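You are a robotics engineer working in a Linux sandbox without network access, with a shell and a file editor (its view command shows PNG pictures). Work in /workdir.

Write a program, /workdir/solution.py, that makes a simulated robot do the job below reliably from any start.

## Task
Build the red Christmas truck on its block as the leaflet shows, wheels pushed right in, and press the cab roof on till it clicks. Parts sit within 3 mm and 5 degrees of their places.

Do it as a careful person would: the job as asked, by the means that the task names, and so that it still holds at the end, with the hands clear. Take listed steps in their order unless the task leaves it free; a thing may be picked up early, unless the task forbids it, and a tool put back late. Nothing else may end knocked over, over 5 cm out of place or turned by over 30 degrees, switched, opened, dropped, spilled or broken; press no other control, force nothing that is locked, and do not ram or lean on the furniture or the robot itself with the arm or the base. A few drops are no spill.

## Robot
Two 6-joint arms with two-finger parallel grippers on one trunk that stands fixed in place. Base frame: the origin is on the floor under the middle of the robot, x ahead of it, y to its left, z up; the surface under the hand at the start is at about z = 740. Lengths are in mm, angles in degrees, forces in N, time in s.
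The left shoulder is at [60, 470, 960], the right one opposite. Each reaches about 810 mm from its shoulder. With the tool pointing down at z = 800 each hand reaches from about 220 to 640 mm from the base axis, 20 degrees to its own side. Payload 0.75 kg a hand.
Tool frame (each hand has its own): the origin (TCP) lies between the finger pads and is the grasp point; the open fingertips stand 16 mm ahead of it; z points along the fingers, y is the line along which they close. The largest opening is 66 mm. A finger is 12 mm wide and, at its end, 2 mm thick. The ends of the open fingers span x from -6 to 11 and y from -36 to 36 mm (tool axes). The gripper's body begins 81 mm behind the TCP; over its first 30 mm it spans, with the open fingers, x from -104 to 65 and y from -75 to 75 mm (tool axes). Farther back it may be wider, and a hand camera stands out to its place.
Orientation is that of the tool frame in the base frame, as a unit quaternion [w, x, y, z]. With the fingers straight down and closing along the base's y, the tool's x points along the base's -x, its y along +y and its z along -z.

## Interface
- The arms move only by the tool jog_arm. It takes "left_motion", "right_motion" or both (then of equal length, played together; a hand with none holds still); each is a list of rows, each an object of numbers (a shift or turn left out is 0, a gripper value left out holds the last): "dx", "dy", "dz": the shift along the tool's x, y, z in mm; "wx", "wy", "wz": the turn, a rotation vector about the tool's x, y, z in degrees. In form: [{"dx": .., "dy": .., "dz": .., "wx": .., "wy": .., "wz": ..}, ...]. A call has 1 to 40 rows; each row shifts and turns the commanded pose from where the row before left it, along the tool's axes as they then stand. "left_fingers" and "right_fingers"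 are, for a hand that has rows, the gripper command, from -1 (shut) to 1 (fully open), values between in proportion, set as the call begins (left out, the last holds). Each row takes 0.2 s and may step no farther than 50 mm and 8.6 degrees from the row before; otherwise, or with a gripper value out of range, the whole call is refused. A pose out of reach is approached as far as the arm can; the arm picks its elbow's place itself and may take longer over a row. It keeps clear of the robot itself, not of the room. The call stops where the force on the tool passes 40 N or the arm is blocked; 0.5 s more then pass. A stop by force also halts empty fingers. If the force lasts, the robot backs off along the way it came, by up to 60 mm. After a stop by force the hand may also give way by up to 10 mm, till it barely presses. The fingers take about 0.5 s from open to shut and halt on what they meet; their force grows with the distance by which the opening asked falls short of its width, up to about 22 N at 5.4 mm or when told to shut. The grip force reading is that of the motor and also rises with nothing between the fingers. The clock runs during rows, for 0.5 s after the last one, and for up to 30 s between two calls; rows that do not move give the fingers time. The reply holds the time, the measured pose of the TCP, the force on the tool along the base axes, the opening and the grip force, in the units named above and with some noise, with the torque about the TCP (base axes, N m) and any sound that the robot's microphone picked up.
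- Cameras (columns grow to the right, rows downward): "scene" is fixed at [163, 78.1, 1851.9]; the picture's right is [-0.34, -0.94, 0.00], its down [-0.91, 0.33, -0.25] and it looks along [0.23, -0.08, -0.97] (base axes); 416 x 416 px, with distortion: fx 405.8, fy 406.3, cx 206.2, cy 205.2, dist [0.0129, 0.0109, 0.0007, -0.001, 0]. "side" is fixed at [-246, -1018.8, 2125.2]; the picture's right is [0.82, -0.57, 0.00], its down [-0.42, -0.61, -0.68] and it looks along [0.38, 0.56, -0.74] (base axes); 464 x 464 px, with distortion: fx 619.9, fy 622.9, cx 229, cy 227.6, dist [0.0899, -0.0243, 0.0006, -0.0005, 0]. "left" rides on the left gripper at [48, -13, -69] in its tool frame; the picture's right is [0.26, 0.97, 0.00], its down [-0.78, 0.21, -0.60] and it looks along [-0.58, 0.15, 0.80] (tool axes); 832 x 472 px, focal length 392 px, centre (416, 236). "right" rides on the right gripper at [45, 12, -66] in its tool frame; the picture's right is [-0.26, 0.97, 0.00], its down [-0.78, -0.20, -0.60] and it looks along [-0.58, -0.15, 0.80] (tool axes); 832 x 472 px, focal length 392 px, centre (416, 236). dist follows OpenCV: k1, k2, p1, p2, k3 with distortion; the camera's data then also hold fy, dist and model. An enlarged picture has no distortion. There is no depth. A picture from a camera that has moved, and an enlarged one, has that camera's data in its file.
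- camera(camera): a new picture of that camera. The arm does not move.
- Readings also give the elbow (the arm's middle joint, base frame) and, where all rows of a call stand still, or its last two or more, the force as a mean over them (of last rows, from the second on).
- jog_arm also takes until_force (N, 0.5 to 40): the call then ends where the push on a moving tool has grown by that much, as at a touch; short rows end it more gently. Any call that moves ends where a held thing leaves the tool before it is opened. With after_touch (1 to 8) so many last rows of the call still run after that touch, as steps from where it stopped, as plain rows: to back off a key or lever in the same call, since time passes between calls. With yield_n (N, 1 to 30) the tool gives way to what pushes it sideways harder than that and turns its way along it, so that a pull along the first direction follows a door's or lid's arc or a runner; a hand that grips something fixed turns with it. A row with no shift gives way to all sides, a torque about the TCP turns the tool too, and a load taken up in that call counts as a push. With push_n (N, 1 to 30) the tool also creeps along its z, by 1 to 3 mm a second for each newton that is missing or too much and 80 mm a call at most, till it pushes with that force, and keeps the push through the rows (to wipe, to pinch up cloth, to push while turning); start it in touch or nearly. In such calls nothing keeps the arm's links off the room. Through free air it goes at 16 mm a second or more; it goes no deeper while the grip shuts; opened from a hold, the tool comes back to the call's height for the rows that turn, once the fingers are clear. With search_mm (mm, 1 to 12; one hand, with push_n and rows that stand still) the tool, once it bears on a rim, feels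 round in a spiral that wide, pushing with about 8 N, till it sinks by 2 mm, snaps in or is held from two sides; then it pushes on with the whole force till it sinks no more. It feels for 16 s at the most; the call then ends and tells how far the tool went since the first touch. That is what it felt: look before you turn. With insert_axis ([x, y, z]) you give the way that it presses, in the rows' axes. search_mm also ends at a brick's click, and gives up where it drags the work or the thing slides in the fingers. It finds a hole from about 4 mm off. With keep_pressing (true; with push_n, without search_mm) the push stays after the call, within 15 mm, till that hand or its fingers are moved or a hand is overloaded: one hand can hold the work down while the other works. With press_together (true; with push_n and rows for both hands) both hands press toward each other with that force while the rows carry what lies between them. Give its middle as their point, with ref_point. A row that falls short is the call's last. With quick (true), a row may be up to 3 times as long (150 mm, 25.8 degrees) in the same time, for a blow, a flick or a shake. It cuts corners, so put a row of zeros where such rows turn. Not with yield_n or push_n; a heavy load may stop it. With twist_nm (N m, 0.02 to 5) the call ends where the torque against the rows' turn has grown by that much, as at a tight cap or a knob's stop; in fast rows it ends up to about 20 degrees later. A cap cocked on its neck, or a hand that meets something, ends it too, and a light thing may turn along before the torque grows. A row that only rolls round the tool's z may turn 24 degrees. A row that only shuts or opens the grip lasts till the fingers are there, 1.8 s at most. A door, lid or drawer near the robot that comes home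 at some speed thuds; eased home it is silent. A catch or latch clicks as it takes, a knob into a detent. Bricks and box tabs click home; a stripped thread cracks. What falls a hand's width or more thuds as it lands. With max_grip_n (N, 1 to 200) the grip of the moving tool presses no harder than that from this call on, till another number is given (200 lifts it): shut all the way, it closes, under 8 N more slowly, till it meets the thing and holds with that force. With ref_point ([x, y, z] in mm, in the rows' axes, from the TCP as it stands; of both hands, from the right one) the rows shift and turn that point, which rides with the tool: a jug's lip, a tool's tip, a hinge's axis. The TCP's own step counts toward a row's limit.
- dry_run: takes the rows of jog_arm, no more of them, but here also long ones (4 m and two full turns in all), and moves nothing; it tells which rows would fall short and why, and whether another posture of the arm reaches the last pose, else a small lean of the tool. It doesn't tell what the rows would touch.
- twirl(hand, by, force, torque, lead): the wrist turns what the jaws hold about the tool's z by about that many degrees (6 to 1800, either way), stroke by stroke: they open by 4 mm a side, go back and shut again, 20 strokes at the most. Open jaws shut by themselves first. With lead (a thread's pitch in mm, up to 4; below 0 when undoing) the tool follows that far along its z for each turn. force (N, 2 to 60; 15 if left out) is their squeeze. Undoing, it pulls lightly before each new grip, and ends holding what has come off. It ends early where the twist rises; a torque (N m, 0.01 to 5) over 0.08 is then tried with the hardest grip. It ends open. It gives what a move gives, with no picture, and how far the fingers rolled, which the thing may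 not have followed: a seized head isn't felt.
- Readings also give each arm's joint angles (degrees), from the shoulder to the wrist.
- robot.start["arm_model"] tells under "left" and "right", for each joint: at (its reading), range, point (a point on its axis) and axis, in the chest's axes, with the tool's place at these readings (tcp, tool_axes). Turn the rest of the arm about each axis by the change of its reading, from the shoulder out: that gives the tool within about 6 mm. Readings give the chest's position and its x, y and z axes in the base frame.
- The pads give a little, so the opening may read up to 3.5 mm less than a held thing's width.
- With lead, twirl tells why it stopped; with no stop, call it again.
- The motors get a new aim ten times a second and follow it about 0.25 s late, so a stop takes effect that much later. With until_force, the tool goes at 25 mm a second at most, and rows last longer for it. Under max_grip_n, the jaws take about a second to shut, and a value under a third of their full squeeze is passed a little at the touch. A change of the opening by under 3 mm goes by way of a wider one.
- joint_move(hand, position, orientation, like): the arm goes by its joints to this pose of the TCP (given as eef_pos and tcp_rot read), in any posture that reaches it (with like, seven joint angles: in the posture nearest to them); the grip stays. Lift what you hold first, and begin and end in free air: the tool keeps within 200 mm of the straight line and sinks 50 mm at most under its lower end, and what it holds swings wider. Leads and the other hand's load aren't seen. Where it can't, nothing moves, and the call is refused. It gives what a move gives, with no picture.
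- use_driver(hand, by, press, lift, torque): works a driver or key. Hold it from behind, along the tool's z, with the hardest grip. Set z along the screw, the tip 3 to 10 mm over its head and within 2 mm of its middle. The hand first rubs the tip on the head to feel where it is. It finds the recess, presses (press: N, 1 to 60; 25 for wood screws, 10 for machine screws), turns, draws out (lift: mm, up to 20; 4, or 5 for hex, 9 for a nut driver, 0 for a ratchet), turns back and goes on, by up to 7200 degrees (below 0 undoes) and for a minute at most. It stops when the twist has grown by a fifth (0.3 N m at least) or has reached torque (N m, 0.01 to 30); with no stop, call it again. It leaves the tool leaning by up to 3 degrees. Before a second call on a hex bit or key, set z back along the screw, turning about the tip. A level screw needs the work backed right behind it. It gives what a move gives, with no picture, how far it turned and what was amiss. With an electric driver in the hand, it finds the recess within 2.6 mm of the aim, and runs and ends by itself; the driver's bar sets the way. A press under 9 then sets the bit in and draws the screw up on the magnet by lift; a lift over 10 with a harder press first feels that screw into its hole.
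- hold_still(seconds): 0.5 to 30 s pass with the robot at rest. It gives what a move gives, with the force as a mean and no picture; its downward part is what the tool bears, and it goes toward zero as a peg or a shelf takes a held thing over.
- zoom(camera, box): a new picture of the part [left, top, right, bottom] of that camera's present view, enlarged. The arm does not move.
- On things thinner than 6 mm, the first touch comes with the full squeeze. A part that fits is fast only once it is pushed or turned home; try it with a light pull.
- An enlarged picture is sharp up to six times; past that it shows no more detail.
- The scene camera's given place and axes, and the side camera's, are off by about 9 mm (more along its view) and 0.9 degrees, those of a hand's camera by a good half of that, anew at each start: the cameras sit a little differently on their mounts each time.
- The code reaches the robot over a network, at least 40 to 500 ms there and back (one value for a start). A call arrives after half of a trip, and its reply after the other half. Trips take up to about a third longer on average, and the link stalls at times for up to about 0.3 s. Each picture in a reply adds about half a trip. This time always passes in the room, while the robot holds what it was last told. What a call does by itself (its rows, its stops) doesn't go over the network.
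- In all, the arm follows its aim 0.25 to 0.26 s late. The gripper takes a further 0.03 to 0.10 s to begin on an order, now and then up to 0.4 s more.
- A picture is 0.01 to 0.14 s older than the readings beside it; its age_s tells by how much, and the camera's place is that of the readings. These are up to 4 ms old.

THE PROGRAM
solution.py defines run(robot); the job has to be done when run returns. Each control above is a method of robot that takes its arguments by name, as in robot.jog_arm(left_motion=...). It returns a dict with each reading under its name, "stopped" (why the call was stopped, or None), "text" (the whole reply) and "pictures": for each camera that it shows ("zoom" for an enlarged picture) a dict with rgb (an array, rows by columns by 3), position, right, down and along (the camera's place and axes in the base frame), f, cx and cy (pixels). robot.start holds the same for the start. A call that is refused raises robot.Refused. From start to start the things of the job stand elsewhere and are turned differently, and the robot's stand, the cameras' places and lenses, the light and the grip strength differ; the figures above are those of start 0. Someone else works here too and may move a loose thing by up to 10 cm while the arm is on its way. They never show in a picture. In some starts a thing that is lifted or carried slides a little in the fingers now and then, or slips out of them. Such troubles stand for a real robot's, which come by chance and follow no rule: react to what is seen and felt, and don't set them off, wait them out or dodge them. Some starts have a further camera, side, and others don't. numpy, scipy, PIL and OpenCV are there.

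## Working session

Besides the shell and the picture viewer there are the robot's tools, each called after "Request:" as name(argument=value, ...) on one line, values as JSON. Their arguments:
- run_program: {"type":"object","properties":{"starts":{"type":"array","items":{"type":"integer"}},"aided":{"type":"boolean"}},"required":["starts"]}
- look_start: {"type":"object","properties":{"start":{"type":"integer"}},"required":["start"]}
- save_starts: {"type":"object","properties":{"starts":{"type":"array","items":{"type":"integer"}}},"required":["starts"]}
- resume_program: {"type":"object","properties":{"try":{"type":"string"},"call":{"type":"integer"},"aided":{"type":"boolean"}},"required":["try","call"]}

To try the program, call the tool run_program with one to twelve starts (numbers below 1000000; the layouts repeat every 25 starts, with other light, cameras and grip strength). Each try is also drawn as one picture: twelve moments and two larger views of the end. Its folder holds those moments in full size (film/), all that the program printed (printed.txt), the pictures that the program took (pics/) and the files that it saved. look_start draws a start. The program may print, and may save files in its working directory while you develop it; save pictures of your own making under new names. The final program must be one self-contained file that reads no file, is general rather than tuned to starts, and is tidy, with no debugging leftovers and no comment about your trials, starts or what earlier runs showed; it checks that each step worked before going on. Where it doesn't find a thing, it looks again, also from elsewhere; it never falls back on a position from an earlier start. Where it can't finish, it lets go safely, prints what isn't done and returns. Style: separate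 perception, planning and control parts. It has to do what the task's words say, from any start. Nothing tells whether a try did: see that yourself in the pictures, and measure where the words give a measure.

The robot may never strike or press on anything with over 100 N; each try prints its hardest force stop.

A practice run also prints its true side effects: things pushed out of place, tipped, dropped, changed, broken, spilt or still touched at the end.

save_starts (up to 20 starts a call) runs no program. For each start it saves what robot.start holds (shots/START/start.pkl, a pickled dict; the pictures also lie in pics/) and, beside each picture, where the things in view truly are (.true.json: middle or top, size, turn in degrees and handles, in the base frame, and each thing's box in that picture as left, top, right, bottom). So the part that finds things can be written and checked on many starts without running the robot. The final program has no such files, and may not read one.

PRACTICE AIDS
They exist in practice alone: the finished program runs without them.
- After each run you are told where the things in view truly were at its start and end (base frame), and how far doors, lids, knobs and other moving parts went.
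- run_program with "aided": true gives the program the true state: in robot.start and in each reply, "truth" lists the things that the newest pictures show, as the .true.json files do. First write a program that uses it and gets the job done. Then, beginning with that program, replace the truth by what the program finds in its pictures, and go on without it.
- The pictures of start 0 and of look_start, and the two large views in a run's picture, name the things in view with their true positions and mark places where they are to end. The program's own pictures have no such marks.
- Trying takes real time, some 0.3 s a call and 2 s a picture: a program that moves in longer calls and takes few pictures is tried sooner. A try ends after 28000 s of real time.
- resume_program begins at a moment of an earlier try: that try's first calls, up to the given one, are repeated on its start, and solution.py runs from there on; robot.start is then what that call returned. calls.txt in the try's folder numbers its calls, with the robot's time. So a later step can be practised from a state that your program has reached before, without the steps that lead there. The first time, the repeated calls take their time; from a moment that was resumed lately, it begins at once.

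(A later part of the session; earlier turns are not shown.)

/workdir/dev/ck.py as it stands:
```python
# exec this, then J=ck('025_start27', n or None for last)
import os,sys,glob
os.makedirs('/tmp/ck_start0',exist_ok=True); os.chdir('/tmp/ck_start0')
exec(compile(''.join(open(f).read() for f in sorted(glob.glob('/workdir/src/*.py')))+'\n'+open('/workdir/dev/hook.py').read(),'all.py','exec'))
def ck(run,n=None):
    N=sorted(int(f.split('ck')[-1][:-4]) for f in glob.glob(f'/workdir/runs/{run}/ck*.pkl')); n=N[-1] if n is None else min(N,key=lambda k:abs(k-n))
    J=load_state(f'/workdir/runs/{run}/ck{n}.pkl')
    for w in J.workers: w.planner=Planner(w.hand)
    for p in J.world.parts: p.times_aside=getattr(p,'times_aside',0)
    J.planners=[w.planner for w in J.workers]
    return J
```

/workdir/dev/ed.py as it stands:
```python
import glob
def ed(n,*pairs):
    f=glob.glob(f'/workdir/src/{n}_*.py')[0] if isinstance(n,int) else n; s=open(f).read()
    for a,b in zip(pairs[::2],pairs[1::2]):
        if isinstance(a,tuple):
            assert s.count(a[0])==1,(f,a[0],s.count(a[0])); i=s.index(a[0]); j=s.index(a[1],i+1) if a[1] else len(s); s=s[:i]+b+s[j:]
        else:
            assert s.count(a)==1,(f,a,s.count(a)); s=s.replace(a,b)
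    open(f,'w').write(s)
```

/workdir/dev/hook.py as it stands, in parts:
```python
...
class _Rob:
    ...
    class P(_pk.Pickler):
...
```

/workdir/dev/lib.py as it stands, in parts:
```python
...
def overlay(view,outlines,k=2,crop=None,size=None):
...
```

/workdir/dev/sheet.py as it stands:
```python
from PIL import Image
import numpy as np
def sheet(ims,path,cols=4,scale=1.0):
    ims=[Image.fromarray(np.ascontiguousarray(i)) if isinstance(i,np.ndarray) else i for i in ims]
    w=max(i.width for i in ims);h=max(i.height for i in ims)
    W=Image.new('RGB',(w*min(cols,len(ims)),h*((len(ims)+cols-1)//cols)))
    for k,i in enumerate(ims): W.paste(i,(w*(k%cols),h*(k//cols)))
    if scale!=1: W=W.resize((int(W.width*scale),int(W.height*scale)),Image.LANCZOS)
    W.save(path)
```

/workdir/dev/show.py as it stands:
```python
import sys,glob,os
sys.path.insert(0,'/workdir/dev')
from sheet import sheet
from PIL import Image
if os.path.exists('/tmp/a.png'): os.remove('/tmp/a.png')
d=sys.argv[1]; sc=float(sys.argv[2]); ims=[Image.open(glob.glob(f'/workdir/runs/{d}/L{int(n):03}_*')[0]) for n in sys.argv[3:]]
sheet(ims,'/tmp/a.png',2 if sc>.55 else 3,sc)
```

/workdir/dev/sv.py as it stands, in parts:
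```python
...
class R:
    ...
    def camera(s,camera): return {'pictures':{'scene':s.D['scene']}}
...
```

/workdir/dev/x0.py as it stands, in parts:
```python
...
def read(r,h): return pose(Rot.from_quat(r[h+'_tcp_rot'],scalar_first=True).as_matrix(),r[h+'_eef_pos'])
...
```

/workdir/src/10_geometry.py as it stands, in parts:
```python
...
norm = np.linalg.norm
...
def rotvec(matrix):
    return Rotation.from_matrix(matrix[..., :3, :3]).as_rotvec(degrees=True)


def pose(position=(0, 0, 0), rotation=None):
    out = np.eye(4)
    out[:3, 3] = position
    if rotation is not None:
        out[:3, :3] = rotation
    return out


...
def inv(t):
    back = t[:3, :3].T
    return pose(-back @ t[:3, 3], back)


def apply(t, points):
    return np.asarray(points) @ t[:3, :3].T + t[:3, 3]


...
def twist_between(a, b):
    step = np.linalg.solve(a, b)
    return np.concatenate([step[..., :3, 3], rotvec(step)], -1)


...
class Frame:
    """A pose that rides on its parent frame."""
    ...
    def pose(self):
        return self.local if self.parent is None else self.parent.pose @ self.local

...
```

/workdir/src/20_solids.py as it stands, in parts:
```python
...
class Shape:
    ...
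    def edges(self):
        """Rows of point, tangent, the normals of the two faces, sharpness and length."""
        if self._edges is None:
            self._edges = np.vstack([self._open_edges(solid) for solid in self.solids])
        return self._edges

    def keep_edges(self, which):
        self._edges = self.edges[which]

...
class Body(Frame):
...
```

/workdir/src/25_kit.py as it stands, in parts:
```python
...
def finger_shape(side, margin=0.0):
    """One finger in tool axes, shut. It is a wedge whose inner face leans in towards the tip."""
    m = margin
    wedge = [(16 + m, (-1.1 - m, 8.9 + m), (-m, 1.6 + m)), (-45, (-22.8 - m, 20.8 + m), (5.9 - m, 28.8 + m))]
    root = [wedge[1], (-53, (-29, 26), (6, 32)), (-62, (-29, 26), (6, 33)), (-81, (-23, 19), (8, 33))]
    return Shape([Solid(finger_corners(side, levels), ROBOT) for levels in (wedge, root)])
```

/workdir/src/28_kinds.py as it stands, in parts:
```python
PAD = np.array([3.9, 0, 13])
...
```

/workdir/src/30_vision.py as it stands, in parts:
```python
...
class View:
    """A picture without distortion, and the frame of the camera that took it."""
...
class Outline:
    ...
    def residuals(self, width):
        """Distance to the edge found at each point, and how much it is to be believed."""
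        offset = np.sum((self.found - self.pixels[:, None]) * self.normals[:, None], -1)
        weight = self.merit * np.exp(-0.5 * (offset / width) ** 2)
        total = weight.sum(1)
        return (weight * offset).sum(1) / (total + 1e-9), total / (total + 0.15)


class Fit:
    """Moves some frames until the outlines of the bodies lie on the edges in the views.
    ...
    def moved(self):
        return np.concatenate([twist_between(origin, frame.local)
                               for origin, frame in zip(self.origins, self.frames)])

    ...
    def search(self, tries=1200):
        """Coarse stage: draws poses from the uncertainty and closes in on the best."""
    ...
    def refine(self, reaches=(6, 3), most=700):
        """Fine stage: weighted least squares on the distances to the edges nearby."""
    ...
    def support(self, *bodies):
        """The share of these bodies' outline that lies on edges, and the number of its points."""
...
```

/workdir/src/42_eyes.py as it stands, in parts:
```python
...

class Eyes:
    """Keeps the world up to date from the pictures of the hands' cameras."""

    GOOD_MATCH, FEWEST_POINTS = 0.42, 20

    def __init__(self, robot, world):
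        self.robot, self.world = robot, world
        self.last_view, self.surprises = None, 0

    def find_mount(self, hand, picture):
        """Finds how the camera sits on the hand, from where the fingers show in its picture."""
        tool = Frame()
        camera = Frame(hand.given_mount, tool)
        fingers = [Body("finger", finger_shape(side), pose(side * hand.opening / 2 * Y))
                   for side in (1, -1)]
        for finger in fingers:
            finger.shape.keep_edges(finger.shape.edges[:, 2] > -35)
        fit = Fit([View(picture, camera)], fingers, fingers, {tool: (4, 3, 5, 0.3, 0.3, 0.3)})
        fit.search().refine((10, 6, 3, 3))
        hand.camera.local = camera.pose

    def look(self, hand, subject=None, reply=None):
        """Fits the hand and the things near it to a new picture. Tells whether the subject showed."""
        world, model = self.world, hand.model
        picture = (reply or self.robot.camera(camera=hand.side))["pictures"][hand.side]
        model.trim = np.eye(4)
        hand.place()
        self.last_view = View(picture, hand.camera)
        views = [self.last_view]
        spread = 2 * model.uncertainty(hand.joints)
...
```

```bash
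cd /workdir && python dev/show.py 030_start44 0.95 21 27 76 3; grep -h "grip " runs/030_*/log.txt | head -0; for r in runs/030_* runs/029_* runs/028_*; do echo $r $(grep -A3 "hold_board" $r/log.txt | grep grip | cut -c8- | tr '\n' ' '); done; grep "grip " runs/030_start44/log.txt | cut -c1-60 | tr '\n' ' '
```

```text
runs/030_start34 grip 6.9 [ 0.3 -0.1 -0.1] grip 6.9 [ 0.4 -0.6 0.5] grip 6.9 [ 1. -0.1 -0.1] grip 6.9 [ 0.6 0.3 -0.3]
runs/030_start39
runs/030_start42 grip 6.8 [ 0.2 0. -0.3] grip 7.0 [-0.7 -0.5 -1.9] grip 7.0 [ 0.1 -0.7 -0.3] grip 7.0 [-0. -0.9 0.5]
runs/030_start44 grip 0.0 [ 0.3 -0.2 0.9] grip 0.0 [-0.1 -0.5 0. ] grip 0.0 [ 0.1 -0.3 0.4] grip 0.0 [ 0.4 -0.7 -0.8]
runs/030_start49 grip 7.0 [ 0.3 -0.7 0.9] grip 7.0 [-1.3 -1.2 0.2] grip 7.0 [ 1.4 -0.5 0.6] grip 7.0 [-0.8 0.2 -0.4]
runs/030_start88 grip 6.8 [-0. 0.1 -0.4] grip 6.8 [0.5 0.5 0.4] grip 6.8 [ 0.8 -0.4 -1. ] grip 6.8 [-0.7 -0.2 -0.7]
runs/029_start50
runs/029_start63
runs/029_start68
runs/029_start77 grip 6.9 [ 0. 0.9 -0.3] grip 6.9 [ 0.1 -0.1 -0.9] grip 6.9 [ 0.1 -0.3 0.2] grip 6.9 [-2. -0.5 -1.6]
runs/029_start95 grip 6.9 [-2.1 0.9 0.9] grip 6.8 [ 0.1 -0.6 0.9] grip 6.8 [-0.1 -0.5 -0. ] grip 6.9 [-0.7 -0.1 -1. ]
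runs/029_start97
runs/028_start57 grip 7.0 [ 0.3 -0.9 0.2] grip 7.0 [-0.9 -0.1 -0.8] grip 7.0 [-0.6 1.3 0.5] grip 7.0 [ 2.1 -0.4 -0.7]
  51.6  grip 44.4 [0.2 0.8 0.2]  132.6  grip 44.4 [-0.1 0.8 -0.3]  195.4  grip 0.0 [ 0.3 -0.2 0.9]  222.2  grip 0.0 [-0.1 -0.5 0. ]  249.1  grip 0.0 [ 0.1 -0.3 0.4]  276.5  grip 0.0 [ 0.4 -0.7 -0.8]  316.3  grip 44.4 [-0. -0.6 -0.6]  376.2  grip 44.4 [-0.2 -0.1 0.1]  439.5  grip 56.0 [0.6 0.1 0.3]  518.3  grip 49.8 [0.1 0.8 0.8]  596.7  grip 57.4 [ 0.2 -0.8 -0.4]  761.8  grip 0.0 [ 0.8 -0.2 -0.4]  796.9  grip 44.8 [ 0.5 0.8 -0.1]  861.9  grip 13.2 [-0. 0.4 -0.6]  895.1  grip 13.2 [-0. 0.1 -0.3] 1044.7  grip 13.2 [ 0.6 -0.2 -0.3] 1083.6  grip 13.2 [ 0.8 0.2 -0.7] 
```

View /tmp/a.png

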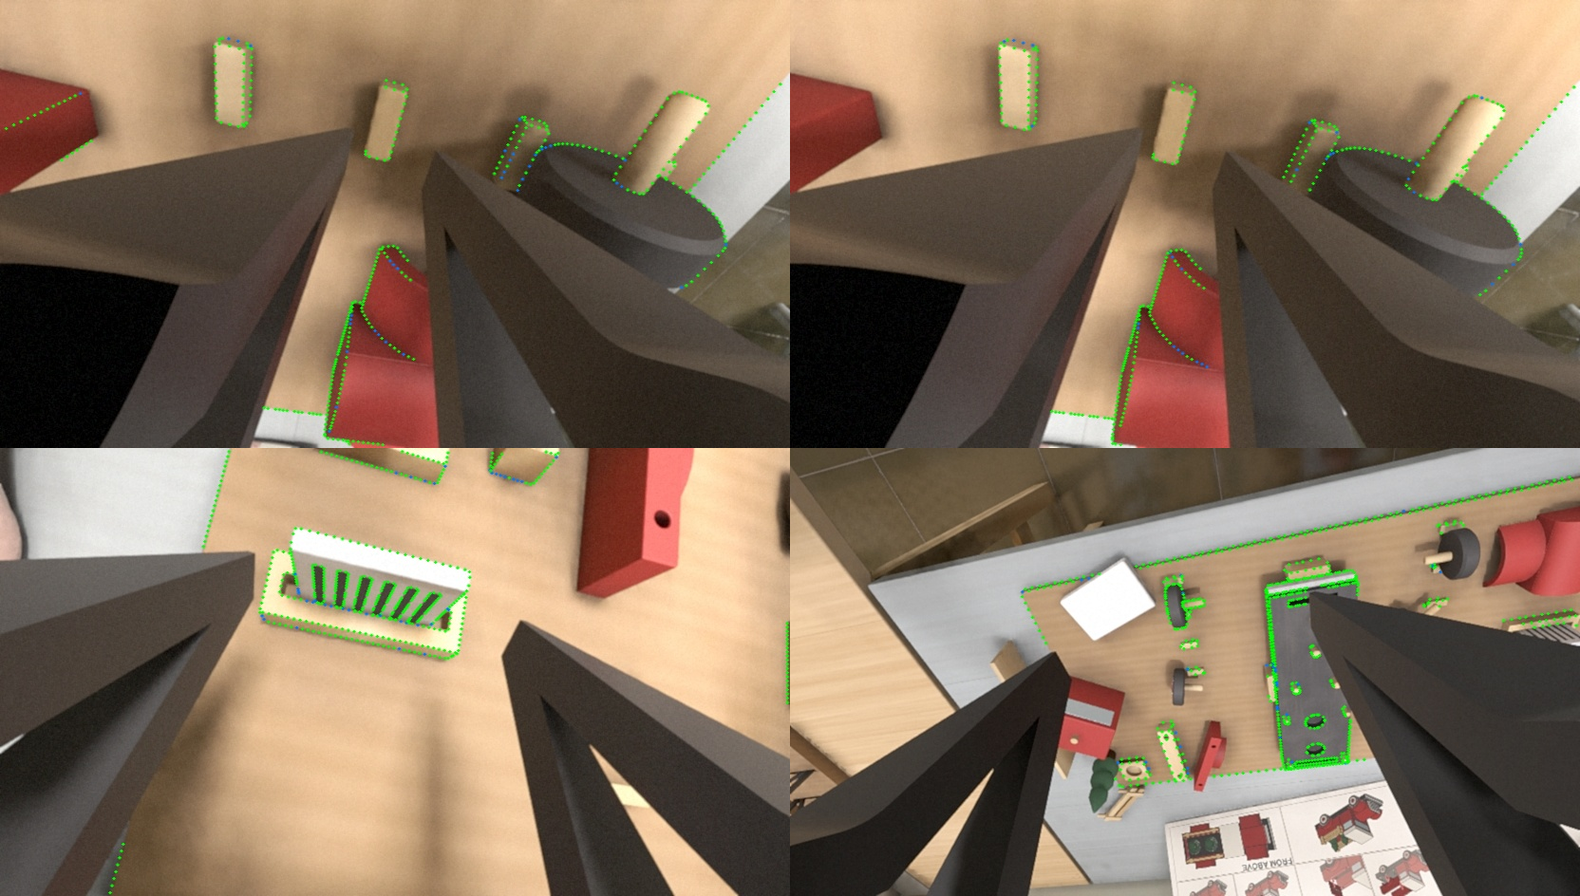

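```bash
cd /workdir && cat src/30_vision.py; grep -n "def finger_shape" -A14 src/25_kit.py; ls runs/030_start44/pics | head -30 | tr '\n' ' '; ls runs/030_start44/pics | wc -l; cat runs/030_start44/pics/000_left.json; sed -n '/def overlay/,/def plot/p' dev/lib.py
```

```text
# ======================================================================================
# Perception: fitting the shapes to pictures
# ======================================================================================

OPPONENT = np.array([(0.25, 0.35, 0.15), (1.6, -1.6, 0), (0, 1.5, -1.5)], np.float32)


def tone(rgb):
    """Log brightness and two log colour ratios; their differences ignore exposure and cast."""
    return np.log(rgb + np.float32(12)) @ OPPONENT.T


def shaded(material, normal):
    """Faces that are turned away from above are darker, and warmer from the board's glow."""
    light = np.interp(normal[:, 2], (-1, 0, 0.7, 1), (0.4, 0.55, 0.93, 1))[:, None]
    return COLOURS[material] * light ** (0.92, 1.03, 1.15)


def sample(image, pixels, mode=cv2.INTER_LINEAR):
    """The image's values at a 2-d array of pixels."""
    return cv2.remap(image, np.asarray(pixels, np.float32), None, mode,
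                     borderMode=cv2.BORDER_REPLICATE)


def camera_pose(picture):
    axes = np.stack([picture["right"], picture["down"], picture["along"]], 1)
    return pose(picture["position"], squared_up(axes))


class View:
    """A picture without distortion, and the frame of the camera that took it."""

    def __init__(self, picture, camera):
        self.camera, self.screens = camera, []
        self.rgb = picture["rgb"]
        self.focal = np.array([picture["f"], picture.get("fy", picture["f"])])
        self.centre = np.array([picture["cx"], picture["cy"]]) - 0.5
        self.size = np.array(self.rgb.shape[1::-1])

    def freeze(self, movers):
        """Keeps the camera, and these bodies that may hide things from it, as they now stand."""
        self.camera = Frame(self.camera.pose)
        self.screens = [Body(body.name, body.shape, body.pose) for body in movers]
        return self

    def project(self, points):
        seen = apply(inv(self.camera.pose), points)
        depth = np.maximum(seen[..., 2], 1e-3)
        return self.centre + self.focal * seen[..., :2] / depth[..., None], depth

    def rays(self, pixels):
        flat = (pixels - self.centre) / self.focal
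        return unit(np.c_[flat, np.ones(len(flat))]) @ self.camera.pose[:3, :3].T

    def inside(self, pixels, margin=3):
        return np.all((pixels > margin) & (pixels < self.size - 1 - margin), -1)

    def tones(self, blur, shrink=1):
        image = self.rgb
        if shrink > 1:
            image = cv2.resize(image, None, fx=1 / shrink, fy=1 / shrink,
                               interpolation=cv2.INTER_AREA)
        return tone(cv2.GaussianBlur(image.astype(np.float32), (0, 0), blur / shrink))


class Outline:
    """The edge points of one body that a view should show, and the contrast due at each."""

    def __init__(self, view, body, scenery, most, spacing=3.0):
        self.view, self.body = view, body
        where, eye = body.pose, view.camera.pose[:3, 3]
        rows = body.shape.edges
        sight = unit(apply(inv(where), eye) - rows[:, :3])
        f1, f2 = np.sum(sight * rows[:, 6:9], 1), np.sum(sight * rows[:, 9:12], 1)
        rows = rows[(f1 * f2 < 0) | ((rows[:, 12] > 0) & (np.minimum(f1, f2) > 0.08))]
        pixels, depth = view.project(apply(where, rows[:, :3]))
        rows = rows[view.inside(pixels) & (depth > 15)]
        self.points, self.tangents = rows[:, :3], rows[:, 3:6]
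        if not len(rows):
            return
        self.update()
        run = np.cumsum(np.minimum(rows[:, 13] * self.stretch, 3 * spacing))
        self.keep(np.diff(run // max(spacing, run[-1] / most), prepend=0) > 0)
        count = len(self.points)
        side = 2.0 * self.normals
        depth, material, normal, owner = (
            value.reshape((3, count) + value.shape[1:]) for value in cast(scenery + view.screens, eye, view.rays(
                np.vstack([self.pixels, self.pixels - side, self.pixels + side]))))
        distance = norm(apply(where, self.points) - eye, axis=1)
        self.sides = [tone(shaded(material[k], normal[k])) for k in (1, 2)]
        self.contrast = self.sides[1] - self.sides[0]
        self.materials = material[1:].T
        alike = ((material[1] == material[2]) & (np.sum(normal[1] * normal[2], 1) > 0.8)
                 & (np.abs(depth[1] - depth[2]) < 6))
        shown = (depth[0] > distance - 1.5) & ~alike
        if body.shape.solids[0].material != ROBOT:
            shown &= np.all(material != ROBOT, 0)
        self.contrast, self.materials = self.contrast[shown], self.materials[shown]
        self.sides = [side[shown] for side in self.sides]
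        self.keep(shown)

    def __len__(self):
        return len(self.points)

    def keep(self, which):
        self.points, self.tangents = self.points[which], self.tangents[which]
        self.update()

    def update(self):
        where = self.body.pose
        self.pixels, self.depth = self.view.project(apply(where, self.points))
        along = self.view.project(apply(where, self.points + 0.1 * self.tangents))[0] - self.pixels
        self.stretch = 10 * norm(along, axis=1)
        self.normals = unit(along[:, ::-1] * (1, -1))

    def jacobian(self, frames):
        """How each pixel moves with a twist of each frame: points x 2 x 6 frames."""
        camera = self.view.camera.pose
        points = apply(self.body.pose, self.points)
        flat = (self.pixels - self.view.centre) / self.view.focal
        by_world = (camera[:3, :2].T - flat[:, :, None] * camera[:3, 2]) * (
            self.view.focal / self.depth[:, None])[:, :, None]
        out = np.zeros((len(points), 2, 6 * len(frames)))
        for k, frame in enumerate(frames):
            sign = int(self.body.rides_on(frame)) - int(self.view.camera.rides_on(frame))
            if sign:
                where = frame.pose
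                by_shift = sign * by_world @ where[:3, :3]
                out[:, :, 6 * k:6 * k + 3] = by_shift
                out[:, :, 6 * k + 3:6 * k + 6] = RAD * np.cross(
                    apply(inv(where), points)[:, None], by_shift)
        return out

    def find_edges(self, reach):
        """Looks across the outline for the likeliest few edges at each point."""
        steps = np.arange(-reach - 3, reach + 4)
        along = self.normals[:, ::-1] * (1, -1)
        line = self.pixels[:, None] + steps[:, None] * self.normals[:, None]
        rgb = np.mean([sample(self.view.rgb, line + k * along[:, None]) for k in (-1.5, -0.5, 0.5, 1.5)],
                      0, dtype=np.float32)
        tones = tone(rgb)
        slope = norm(rgb[:, 2:] - rgb[:, :-2], axis=-1)
        before, here, after = slope[:, 1:-3], slope[:, 2:-2], slope[:, 3:-1]
        step = tones[:, 5:-1] - tones[:, 1:-5]
        sharp = norm(tones[:, 4:-2] - tones[:, 2:-4], axis=-1)
        wide = norm(tones[:, 6:] - tones[:, :-6], axis=-1)
        size, due = norm(step, axis=-1), norm(self.contrast, axis=1)[:, None]
        agreement = np.sum(step * self.contrast[:, None], -1) / (size * due + 1e-6)
        trust = np.minimum(6 * due ** 2, 3) * np.all(self.materials != UNKNOWN, 1)[:, None]
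        merit = (sharp ** 2 / (sharp ** 2 + (0.05 + 0.22 * due) ** 2) * np.exp(trust * (agreement - 1))
                 * np.clip(3.5 * sharp / (wide + 0.01) - 1, 0.1, 1)
                 * ((here >= before) & (here > after) & (here > 5)))
        offset = steps[3:-3] + 0.5 * (after - before) / np.maximum(2 * here - before - after, 1e-3)
        best = np.argsort(-merit, 1)[:, :3]
        self.merit = np.take_along_axis(merit, best, 1)
        offset = np.clip(np.take_along_axis(offset, best, 1), -99, 99)
        self.found = self.pixels[:, None] + offset[:, :, None] * self.normals[:, None]

    def residuals(self, width):
        """Distance to the edge found at each point, and how much it is to be believed."""
        offset = np.sum((self.found - self.pixels[:, None]) * self.normals[:, None], -1)
        weight = self.merit * np.exp(-0.5 * (offset / width) ** 2)
        total = weight.sum(1)
        return (weight * offset).sum(1) / (total + 1e-9), total / (total + 0.15)


class Fit:
    """Moves some frames until the outlines of the bodies lie on the edges in the views.

    `free` maps each frame to its uncertainty: six deviations along its own axes, or a covariance.
    """

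    def __init__(self, views, bodies, scenery, free):
        self.views, self.bodies, self.scenery = views, bodies, scenery
        self.frames = list(free)
        self.origins = [frame.local.copy() for frame in self.frames]
        self.prior = np.zeros((6 * len(free),) * 2)
        for k, spread in enumerate(free.values()):
            spread = np.asarray(spread, float)
            self.prior[6 * k:6 * k + 6, 6 * k:6 * k + 6] = (
                np.diag(spread ** 2) if spread.ndim == 1 else spread)
        self.covariance = self.prior
        self.outlines = []

    def trace(self, most):
        outlines = [Outline(view, body, self.scenery, most)
                    for view in self.views for body in self.bodies]
        self.outlines = [outline for outline in outlines if len(outline)]
        return bool(self.outlines)

    def move(self, step):
        for frame, twist in zip(self.frames, step.reshape(-1, 6)):
            frame.local = twisted(frame.local, twist)
        for outline in self.outlines:
            outline.update()

    def moved(self):
        return np.concatenate([twist_between(origin, frame.local)
                               for origin, frame in zip(self.origins, self.frames)])

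    def undo(self):
        for origin, frame in zip(self.origins, self.frames):
            frame.local = origin.copy()

    def search(self, tries=1200):
        """Coarse stage: draws poses from the uncertainty and closes in on the best."""
        if not self.trace(300):
            return self
        random = np.random.default_rng(0)
        root = np.linalg.cholesky(self.prior)
        moves = [(outline.jacobian(self.frames) @ root).astype(np.float32) for outline in self.outlines]
        spread = np.sqrt(np.median(np.concatenate([np.sum(m ** 2, (1, 2)) for m in moves])) / 2)
        width = np.clip(spread / 2.5, 2, 10)
        guesses = random.normal(size=(tries, len(root)))
        guesses[0] = 0
        metric = sum(np.einsum("nik,nil->kl", m, m) for m in moves) / sum(len(m) for m in moves)
        while True:
            shrink = 2 if width > 2.5 else 1
            tones = {view: view.tones(0.6 * width, shrink) for view in {o.view for o in self.outlines}}
            jitter = np.linalg.cholesky(np.linalg.inv(metric / (0.6 * width) ** 2 + 6 * np.eye(len(root))))
            for _ in range(3):
                score = -0.6 * np.sum(guesses ** 2, 1)
                for outline, move in zip(self.outlines, moves):
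                    pixels = outline.pixels.astype(np.float32) + (
                        guesses.astype(np.float32) @ move.reshape(-1, len(root)).T).reshape(len(guesses), -1, 2)
                    pixels = (pixels + 0.5) / shrink - 0.5
                    side = (outline.normals * width * 0.8 / shrink).astype(np.float32)
                    step = sample(tones[outline.view], pixels + side) - sample(tones[outline.view], pixels - side)
                    due = (0.7 * outline.contrast).astype(np.float32)
                    score += np.sum(2 * np.einsum("gnc,nc->gn", step, due) / (
                        np.einsum("gnc,gnc->gn", step, step) + np.sum(due ** 2, 1) + 0.03), 1)
                best = guesses[np.argsort(-score)[:12]]
                guesses = np.vstack([best, best[:4].mean(0), np.repeat(best, np.arange(26, 2, -2), 0)
                                     + random.normal(size=(180, len(root))) @ jitter.T])
            if width <= 2:
                break
            width = max(2, width / 1.8)
        self.move(root @ best[0])
        return self

    def refine(self, reaches=(6, 3), most=700):
        """Fine stage: weighted least squares on the distances to the edges nearby."""
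        stiffness = np.linalg.inv(self.prior)
        for reach in reaches:
            if not self.trace(most):
                break
            rows = []
            for outline in self.outlines:
                outline.find_edges(reach)
                rows.append(np.einsum("ni,nik->nk", outline.normals, outline.jacobian(self.frames)))
            rows = np.vstack(rows)
            for width in np.geomspace(0.6 * reach, 0.9, 6):
                error, weight = np.hstack([o.residuals(width) for o in self.outlines])
                weight = weight / (2.0 + width ** 2)
                self.covariance = np.linalg.inv(stiffness + (rows.T * weight) @ rows)
                self.move(self.covariance @ (rows.T @ (weight * error) - stiffness @ self.moved()))
        return self

    def support(self, *bodies):
        """The share of these bodies' outline that lies on edges, and the number of its points."""
        weights = [o.residuals(1.0)[1] for o in self.outlines if o.body in (bodies or self.bodies)]
        if not weights:
            return 0.0, 0
        weights = np.concatenate(weights)
        return float(weights.mean()), len(weights)


def edges_explained(views, body, scenery):
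    """By how many points more of a body's outline lies on edges than chance would have it."""
    outlines = [Outline(view, body, scenery, 3000) for view in views]
    for outline in filter(len, outlines):
        outline.find_edges(3)
    return sum(np.sum(outline.residuals(1.3)[1] - 0.4) for outline in filter(len, outlines))
104:def finger_shape(side, margin=0.0):
105-    """One finger in tool axes, shut. It is a wedge whose inner face leans in towards the tip."""
106-    m = margin
107-    wedge = [(16 + m, (-1.1 - m, 8.9 + m), (-m, 1.6 + m)), (-45, (-22.8 - m, 20.8 + m), (5.9 - m, 28.8 + m))]
108-    root = [wedge[1], (-53, (-29, 26), (6, 32)), (-62, (-29, 26), (6, 33)), (-81, (-23, 19), (8, 33))]
109-    return Shape([Solid(finger_corners(side, levels), ROBOT) for levels in (wedge, root)])
000_left.json 000_left.png 000_right.json 000_right.png 000_scene.json 000_scene.png 000_side.json 000_side.png 006_scene.json 006_scene.png 007_zoom.json 007_zoom.png 008_zoom.json 008_zoom.png 009_zoom.json 009_zoom.png 010_zoom.json 010_zoom.png 011_zoom.json 011_zoom.png 012_zoom.json 012_zoom.png 013_zoom.json 013_zoom.png 014_zoom.json 014_zoom.png 015_zoom.json 015_zoom.png 016_zoom.json 016_zoom.png 628
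{"position": [267.9, 715.5, 1073.8], "right": [-0.2583, 0.9659, -0.0121], "down": [0.7886, 0.2182, 0.575], "along": [0.558, 0.1389, -0.8181], "f": 391.9, "cx": 416.0, "cy": 236.0, "age_s": 0.034}def overlay(view,outlines,k=2,crop=None,size=None):
    im=cv2.resize((255*(view.rgb/255)**.8).astype('uint8'),None,fx=k,fy=k,interpolation=cv2.INTER_CUBIC); P=[]
    for o in outlines:
        if o.view is not view: continue
        w=o.residuals(1.0)[1] if hasattr(o,'found') else np.ones(len(o))
        for p,a in zip(o.pixels,w):
            c=((p+.5)*k-.5)
            cv2.circle(im,tuple(int(round(v*16)) for v in c),int(16*(1 if size is None else 1.2)),(0,255,0) if a>.4 else (0,120,255),-1,cv2.LINE_AA,4)
        if crop is o.body: P.append(o.pixels*k)
    if crop is not None:
        P=np.vstack(P) if P else view.project(apply(crop.pose,crop.shape.corners))[0]*k
        c=(P.min(0)+P.max(0))/2; w=(P.max(0)-P.min(0)).max()/2+12*k; s=size/2/w
        im=cv2.warpAffine(im,np.array([[s,0,size/2-c[0]*s],[0,s,size/2-c[1]*s]]),(size,size),flags=cv2.INTER_LINEAR)
    return im
def plot(series,w=400,h=280,line=False):
```

```bash
cd /workdir && sed -n 14,26p runs/030_start44/calls.txt | cut -c1-200; ls runs/030_start44/pics | grep png | sed -n 14,24p | tr '\n' ' '; cat > dev/mount.py <<'E'
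exec(open('/workdir/dev/ck.py').read()); from PIL import Image
def pics(d,side):
    L=[f.split('_')[-1][:-4] for f in sorted(glob.glob(d+'/L*.jpg'))]; R=[r for r in _pk.load(open(d+'/rec.pkl','rb')) if r['k']=='look' and r['side']==side]
    F=sorted(glob.glob(f'{d}/pics/*_{side}.png'),key=lambda f:int(f.split('/')[-1].split('_')[0]))
    for f,r in zip(F,R):
        p=json.load(open(f[:-3]+'json')); p['file']=f; yield L[r['n']-1],r,p
if __name__=='__main__' and len(sys.argv)>1:
  for d in sorted(sum((glob.glob(f'/workdir/runs/{a}') for a in sys.argv[1:]),[])):
    J=ck(d.split('/')[-1])
    for h in J.world.hands:
        used=h.camera.local; A=[]
        for tag,r,p in pics(d,h.side):
            if tag in('view','inspect','ready') and len(A)<14:
                p['rgb']=np.array(Image.open(p['file']).convert('RGB')); h.opening=65.9; J.eyes.find_mount(h,p)
                T=used@inv(h.camera.local); A.append(np.r_[apply(T,PAD)-PAD,rotvec(T)])
        A=np.array(A); m=np.median(A,0); print(d[-7:],h.side[0],len(A),'med',m,'mad',1.5*np.median(abs(A-m),0)[:3],'max',abs(A-m).max(0)[:3])
E
python dev/mount.py '030*' '029*'
```

```text
14 10.7 s zoom
15 10.8 s zoom
16 36.8 s jog_arm
17 36.8 s camera
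18 43.5 s jog_arm
19 43.5 s camera
20 46.1 s jog_arm
21 46.2 s camera
22 48.5 s jog_arm
23 50.3 s jog_arm
24 51.6 s jog_arm
25 53.8 s jog_arm
26 53.8 s camera
015_zoom.png 016_zoom.png 019_left.png 022_left.png 024_left.png 031_left.png 034_left.png 039_left.png 050_left.png 058_left.png 063_right.png start50 l 14 med [-0.2 -0.   0.4 -0.2 -0.  -0.2] mad [0.2 0.  0.3] max [2.8 3.4 8.1]
start50 r 14 med [-0.2 -0.   0.4  0.1 -0.   0.1] mad [0.2 0.  0.5] max [2.5 3.4 7.8]
start63 l 8 med [-4.2 -1.6  8.6 -0.   0.1 -0.1] mad [1.5 1.2 4.6] max [4.3 3.  8.9]
start63 r 3 med [ 2.1  2.4 -5.1 -0.4  0.2 -0.1] mad [0.5 0.7 1.4] max [2.  2.3 4.7]
start68 l 14 med [-0.1  0.1  0.3 -0.   0.   0. ] mad [0.1 0.  0.2] max [2.8 2.9 6.7]
start68 r 14 med [-0.1  0.   0.1  0.1 -0.   0.1] mad [0.1 0.1 0.3] max [2.2 3.2 6.9]
start77 l 14 med [-0.   0.   0.1  0.  -0.  -0. ] mad [0.1 0.1 0.3] max [2.2 3.1 7.2]
start77 r 14 med [-0.1 -0.   0.2  0.1 -0.   0.1] mad [0.1 0.1 0.3] max [1.8 2.7 3.7]
start95 l 14 med [ 0.  -0.  -0.1 -0.   0.  -0. ] mad [0.  0.  0.1] max [0.3 0.1 0.8]
start95 r 14 med [-0.  -0.   0.1 -0.  -0.   0. ] mad [0.1 0.  0.3] max [1.7 0.2 3.8]
start97 l 14 med [ 0.1 -0.  -0.2  0.  -0.  -0. ] mad [0.1 0.1 0.2] max [2.1 3.5 7.1]
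start97 r 14 med [ 0.2  0.1 -0.3 -0.   0.  -0. ] mad [0.  0.  0.1] max [2.6 3.1 6.8]
start34 l 14 med [-0.   0.1  0.  -0.   0.   0. ] mad [0.1 0.  0.3] max [0.2 0.1 0.6]
start34 r 14 med [ 0.   0.  -0.1 -0.1 -0.   0. ] mad [0.4 0.1 0.9] max [7.8 3.3 6.4]
start39 l 14 med [-0.1  0.   0.1 -0.   0.   0. ] mad [0.2 0.  0.4] max [2.4 3.6 8.1]
start39 r 14 med [-0. -0.  0. -0.  0. -0.] mad [0.3 0.1 0.7] max [4.8 3.3 9.6]
start42 l 14 med [-0.   0.   0.1  0.   0.  -0. ] mad [0.  0.  0.1] max [2.4 3.2 7.3]
start42 r 14 med [-0. -0.  0.  0. -0.  0.] mad [0. 0. 0.] max [0.3 0.1 0.7]
start44 l 14 med [ 2.4  0.  -7.6 -0.2 -0.   0.1] mad [0.3 0.3 1. ] max [2.7 1.4 8.6]
start44 r 11 med [ 0.   0.  -0.1  0.  -0.   0. ] mad [0.1 0.  0.2] max [2.6 2.6 5.5]
start49 l 14 med [ 0.1  0.  -0.1 -0.   0.  -0. ] mad [0.  0.  0.1] max [3.  2.9 6.9]
start49 r 14 med [ 0.1  0.  -0.1 -0.   0.   0. ] mad [0.2 0.1 0.4] max [2.4 3.2 7.3]
start88 l 14 med [-0.1  0.   0.2  0.  -0.   0. ] mad [0.2 0.1 0.4] max [0.2 0.1 0.4]
start88 r 14 med [ 0.1  0.  -0.2 -0.  -0.  -0. ] mad [0.3 0.1 0.8] max [3.9 3.3 8.9]
```

```bash
cd /workdir && cat > /tmp/t.py <<'E'
import sys; sys.argv=sys.argv[:1]
exec(open('/workdir/dev/mount.py').read())
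ims=[]
for run,k in (('030_start44',0),('029_start63',0),('029_start63',1)):
    J=ck(run); h=J.world.hands[k]; P=[p for t,r,p in pics('/workdir/runs/'+run,h.side) if t in('ready','view')]
    for p in P[:2]:
        p['rgb']=np.array(Image.open(p['file']).convert('RGB'))
        tool=Frame(); cam=Frame(h.given_mount,tool); fs=[Body("finger",finger_shape(s),pose(s*65.9/2*Y)) for s in(1,-1)]
        for f in fs: f.shape.keep_edges(f.shape.edges[:,2]>-35)
        F=Fit([View(p,cam)],fs,fs,{tool:(4,3,5,.3,.3,.3)}).search().refine((10,6,3,3)); print(run,k,F.moved(),F.support())
        ims.append(overlay(F.views[0],F.outlines,1))
cv2.imwrite('/tmp/a.png',np.vstack([np.hstack(ims[i:i+2]) for i in(0,2,4)])[...,::-1])
E
python /tmp/t.py; cat src/25_kit.py | sed -n 96,110p
```

```text
030_start44 0 [-6.3  6.3  7.  -0.2  0.2  0.3] (0.40452055936940795, 161)
030_start44 0 [-9.1  6.1 16.  -0.2  0.2  0.2] (0.5411530212586122, 139)
029_start63 0 [-2.1 -7.1  7.3  0.3 -0.   0.1] (0.5092592347628564, 164)
029_start63 0 [ 3.2 -5.6 -4.6  0.4 -0.1  0.2] (0.7877450895039163, 175)
029_start63 1 [ 7.2  8.3 -5.4 -0.1  0.1 -0.6] (0.8170910059064825, 175)
029_start63 1 [ 5.   6.  -0.6  0.2 -0.  -0.5] (0.6540713850925335, 173)
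    return Shape([lathe((0, 0, 0), Z, [(0, 10.8), (24, 10.8)], BARK)]
                 + [lathe((0, 0, 0), Z, tier, GREEN) for tier in tiers])


def finger_corners(side, levels):
    return [(x, side * y, z) for z, xs, ys in levels for x in xs for y in ys]


def finger_shape(side, margin=0.0):
    """One finger in tool axes, shut. It is a wedge whose inner face leans in towards the tip."""
    m = margin
    wedge = [(16 + m, (-1.1 - m, 8.9 + m), (-m, 1.6 + m)), (-45, (-22.8 - m, 20.8 + m), (5.9 - m, 28.8 + m))]
    root = [wedge[1], (-53, (-29, 26), (6, 32)), (-62, (-29, 26), (6, 33)), (-81, (-23, 19), (8, 33))]
    return Shape([Solid(finger_corners(side, levels), ROBOT) for levels in (wedge, root)])
```

View /tmp/a.png

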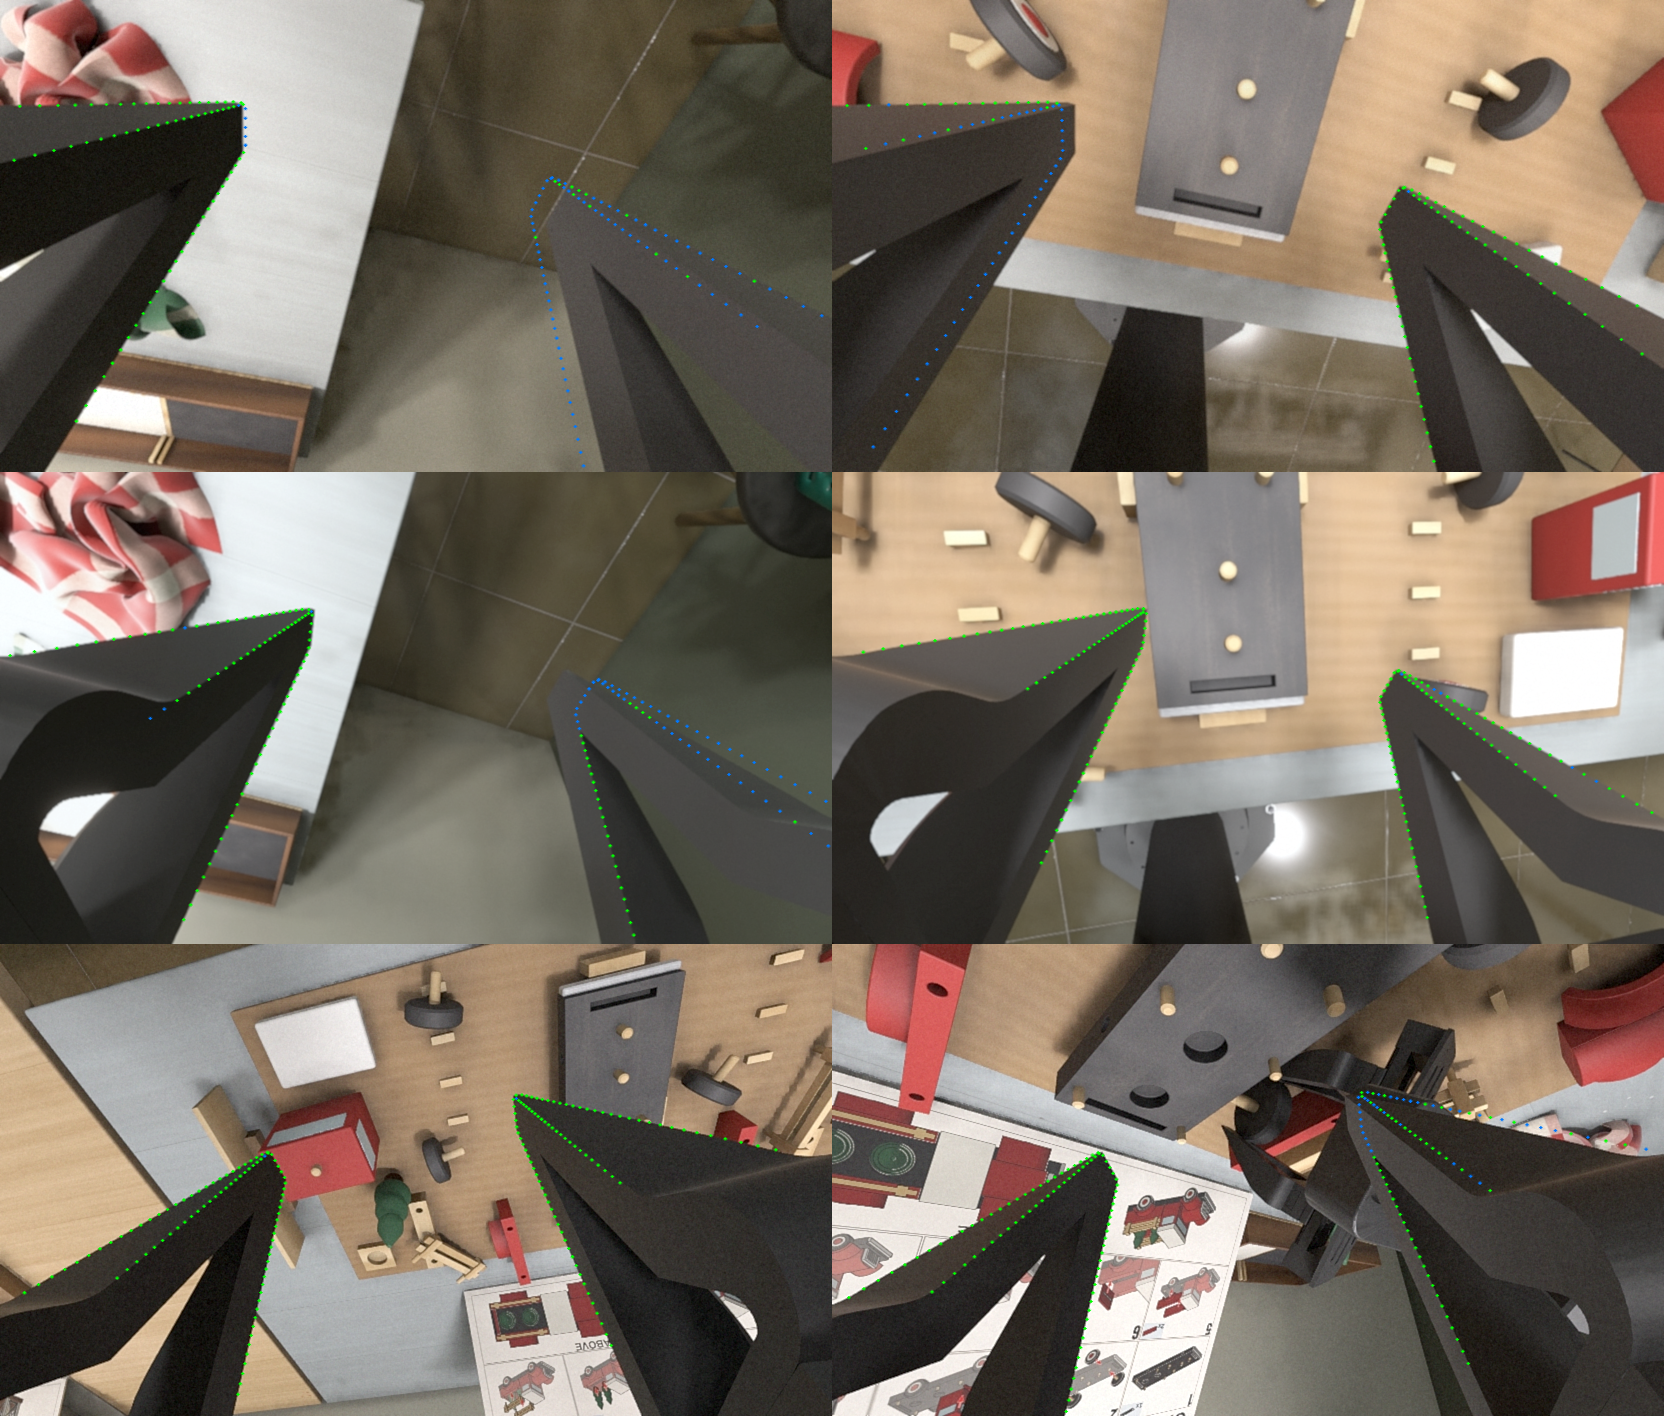

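```bash
cd /workdir && cat > /tmp/e.py <<'E'
exec(open('/workdir/dev/ed.py').read())
ed(42,('    def find_mount(self, hand, picture):','    def look('),'',
'''class Eyes:''','''def find_mount(hand):
    """Finds how the camera sits on the hand, from where the open fingers show in its pictures.

    Returns that pose, and in how many of the pictures both fingers agree with it.
    """
    fingers = [Body("finger", finger_shape(side), pose(side * hand.opening / 2 * Y)) for side in (1, -1)]
    for finger in fingers:
        finger.shape.keep_edges(finger.shape.edges[:, 2] > -35)
    found = []
    for guess, wide in ((hand.camera.local, 0.3), (hand.camera.local, 1), (hand.given_mount, 1.5), (hand.given_mount, 2.5)):
        tool = Frame(hand.given_mount @ inv(pose(hand.given_mount[:3, 3] - guess[:3, 3]) @ hand.given_mount))
        camera = Frame(hand.given_mount, tool)
        views = [View(picture, camera) for picture in hand.finger_pictures]
        Fit(views, fingers, fingers, {tool: (4 * wide, 3 * wide, 5 * wide, 0.3, 0.3, 0.3)}).search(2500)
        tool.local = pose(tool.local[:3, 3])
        fit = Fit(views, fingers, fingers, {tool: (2, 1.5, 3, 0.3, 0.3, 0.3)}).search().refine((10, 6, 3, 3))
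        found.append((np.prod([fit.support(finger)[0] for finger in fingers]), camera.pose, fit))
    _, mount, fit = max(found, key=lambda candidate: candidate[0])
    return mount, sum(sum(outline.residuals(1.0)[1].mean() > 0.62 for outline in fit.outlines if outline.view is view) == 2
                      for view in fit.views)


class Eyes:''',
'''tool = Frame(hand.given_mount @ inv(pose(hand.given_mount[:3, 3] - guess[:3, 3]) @ hand.given_mount))''',
'''tool = Frame(pose((guess - hand.given_mount)[:3, 3]))''')
E
python /tmp/e.py; cat > /tmp/t.py <<'E'
import sys; A_=sys.argv[1:]; sys.argv=sys.argv[:1]
exec(open('/workdir/dev/mount.py').read())
for d in sorted(sum((glob.glob(f'/workdir/runs/{a}') for a in A_),[])):
    J=ck(d.split('/')[-1])
    for h in J.world.hands:
        used=h.camera.local; h.opening=65.9
        P=[p for t,r,p in pics(d,h.side) if t in('view','inspect','ready')][:6]
        for p in P: p['rgb']=np.array(Image.open(p['file']).convert('RGB'))
        h.camera.local=h.given_mount; M=[]; t0=_t.process_time()
        for n in (1,2,3,6):
            h.finger_pictures=P[:n]; h.camera.local,c=find_mount(h); M.append((h.camera.local,c))
        ref=h.camera.local; e=lambda m:norm(apply(m@inv(ref),PAD)-PAD)
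        print(d[-7:],h.side[0],twist_between(np.eye(4),ref@inv(h.given_mount)),f'used {e(used):.1f} |',*[f'{e(m):.1f}/{c}' for m,c in M],f'{_t.process_time()-t0:.0f}s')
E
(python /tmp/t.py '030*' '027_start5*' > /tmp/o1 &  python /tmp/t.py '029*' '027_start[67]*' > /tmp/o2; wait); cat /tmp/o1 /tmp/o2
```

```text
start54 l [-5.6 -3.   8.7  0.1 -0.2  0.4] used 0.0 | 0.1/1 0.1/2 0.1/2 0.0/4 3s
start54 r [ 6.8  0.1 -5.  -0.2 -0.1  0.2] used 0.2 | 0.4/1 0.4/2 0.2/3 0.0/6 4s
start56 l [-1.5 -1.6  8.   0.2  0.5  0.4] used 0.2 | 0.4/1 0.3/2 0.1/3 0.0/5 3s
start56 r [ 3.1  3.2  1.2 -0.6  0.5 -0.4] used 0.0 | 0.2/1 0.1/2 0.1/3 0.0/6 3s
start57 l [ 1.9 -2.9 -0.7  0.1  0.5 -0.1] used 0.3 | 0.3/1 0.3/2 0.3/3 0.0/6 4s
start57 r [ 2.7  0.1 -9.1 -0.2  0.2  0.1] used 0.4 | 0.4/1 0.4/2 0.1/3 0.0/5 4s
start34 l [-3.8  1.9  2.7  0.3  0.3 -0.2] used 0.1 | 0.3/1 0.3/2 0.1/3 0.0/6 3s
start34 r [-1.6  4.6  3.3 -0.2  0.4  0.4] used 0.1 | 0.2/1 0.3/2 0.1/3 0.0/5 3s
start39 l [-3.1  2.3 -1.5  0.2 -0.2 -0.7] used 0.0 | 0.2/1 0.2/2 0.2/3 0.0/6 3s
start39 r [ 3.1  1.7  2.6 -0.7  0.3  0.2] used 0.2 | 0.4/1 0.3/2 0.1/3 0.0/6 3s
start42 l [ 3.9  2.5 -3.7 -0.6 -0.1 -0.2] used 0.2 | 0.2/1 0.2/2 0.1/3 0.0/6 4s
start42 r [-6.7 -3.9  5.4 -0.2 -0.2 -0.5] used 0.1 | 0.1/1 0.1/2 0.1/3 0.0/6 3s
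start44 l [-8.1  4.7 13.  -0.4  0.3 -0.4] used 5.4 | 0.2/0 0.2/1 0.1/2 0.0/5 3s
start44 r [ 5.7  1.9  2.8  0.1 -0.2 -0.3] used 0.2 | 0.3/1 0.3/2 0.0/3 0.0/6 4s
start49 l [ 2.2  1.6  0.6  0.3 -0.   0.3] used 0.1 | 0.2/1 0.2/2 0.0/3 0.0/6 4s
start49 r [ 2.2  3.1 -7.9 -0.8 -0.1 -0.2] used 0.1 | 0.3/1 0.2/2 0.1/3 0.0/6 3s
start88 l [-7.4  0.   0.7 -0.5 -0.4  0.3] used 0.0 | 0.2/1 0.2/2 0.0/3 0.0/6 3s
start88 r [-4.5  6.4 -2.7 -0.5  0.1 -0.2] used 0.2 | 0.4/1 0.3/2 0.2/3 0.0/6 3s
start66 l [-2.7  1.4  5.2  0.6 -0.3 -0.2] used 0.3 | 0.5/1 0.4/2 0.2/2 0.0/6 3s
start66 r [ 9.2  2.9 -4.9 -0.4  0.6  0.2] used 0.2 | 0.3/1 0.2/1 0.1/2 0.0/4 4s
start70 l [ 2.1  1.7 -0.   0.2  0.3  0.4] used 0.4 | 0.4/1 0.3/2 0.3/3 0.0/6 3s
start70 r [ 2.5  9.5 -3.1 -0.  -0.2 -0.2] used 0.5 | 0.4/1 0.3/2 0.1/3 0.0/6 4s
start72 l [ 0.6  3.5 -2.5 -0.   0.3 -0.2] used 0.3 | 0.3/1 0.3/2 0.1/3 0.0/6 4s
start72 r [-3.6  5.  -1.7 -0.3  0.  -0.3] used 0.3 | 0.3/1 0.3/2 0.0/3 0.0/6 4s
start50 l [ 4.7  1.8 -1.1  1.   0.3 -0.5] used 0.3 | 0.3/0 0.2/1 0.2/2 0.0/5 4s
start50 r [-0.6 -1.2 -1.3  0.3 -0.1 -0.2] used 0.3 | 0.3/1 0.3/2 0.1/3 0.0/5 4s
start63 l [ 3.3 -5.6 -4.8  0.5 -0.1  0.3] used 13.0 | 0.2/0 0.1/1 0.1/1 0.0/3 4s
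start63 r [ 7.3  8.2 -5.6 -0.3  0.2 -0.8] used 0.2 | 0.2/1 0.1/2 0.0/3 0.0/3 3s
start68 l [-1.9  1.5  0.9  0.2  0.2  0.6] used 0.2 | 0.2/1 0.2/2 0.0/3 0.0/6 3s
start68 r [ 0.8  3.7 -4.3 -0.   0.3 -0.4] used 0.2 | 0.2/0 0.1/1 0.1/2 0.0/5 4s
start77 l [  2.8  -1.4 -10.8  -0.2  -0.3   0. ] used 0.4 | 0.5/1 0.4/2 0.1/3 0.0/6 4s
start77 r [ 3.2  2.3  0.5 -0.3  0.2 -0.1] used 0.4 | 0.5/1 0.3/2 0.1/3 0.0/6 4s
start95 l [-0.3  3.5 -1.7 -0.2 -0.1 -0. ] used 0.1 | 0.3/1 0.2/2 0.0/3 0.0/6 3s
start95 r [-0.6 -6.7  0.2 -0.7 -0.7 -0.2] used 0.2 | 0.4/1 0.4/2 0.2/3 0.0/6 3s
start97 l [-3.4 -0.5  0.3  0.2  0.7  0. ] used 0.1 | 0.2/1 0.2/2 0.1/3 0.0/6 3s
start97 r [ 6.7  3.1 -5.1 -0.  -0.6 -0.7] used 0.1 | 0.2/1 0.2/2 0.1/3 0.0/6 3s
```

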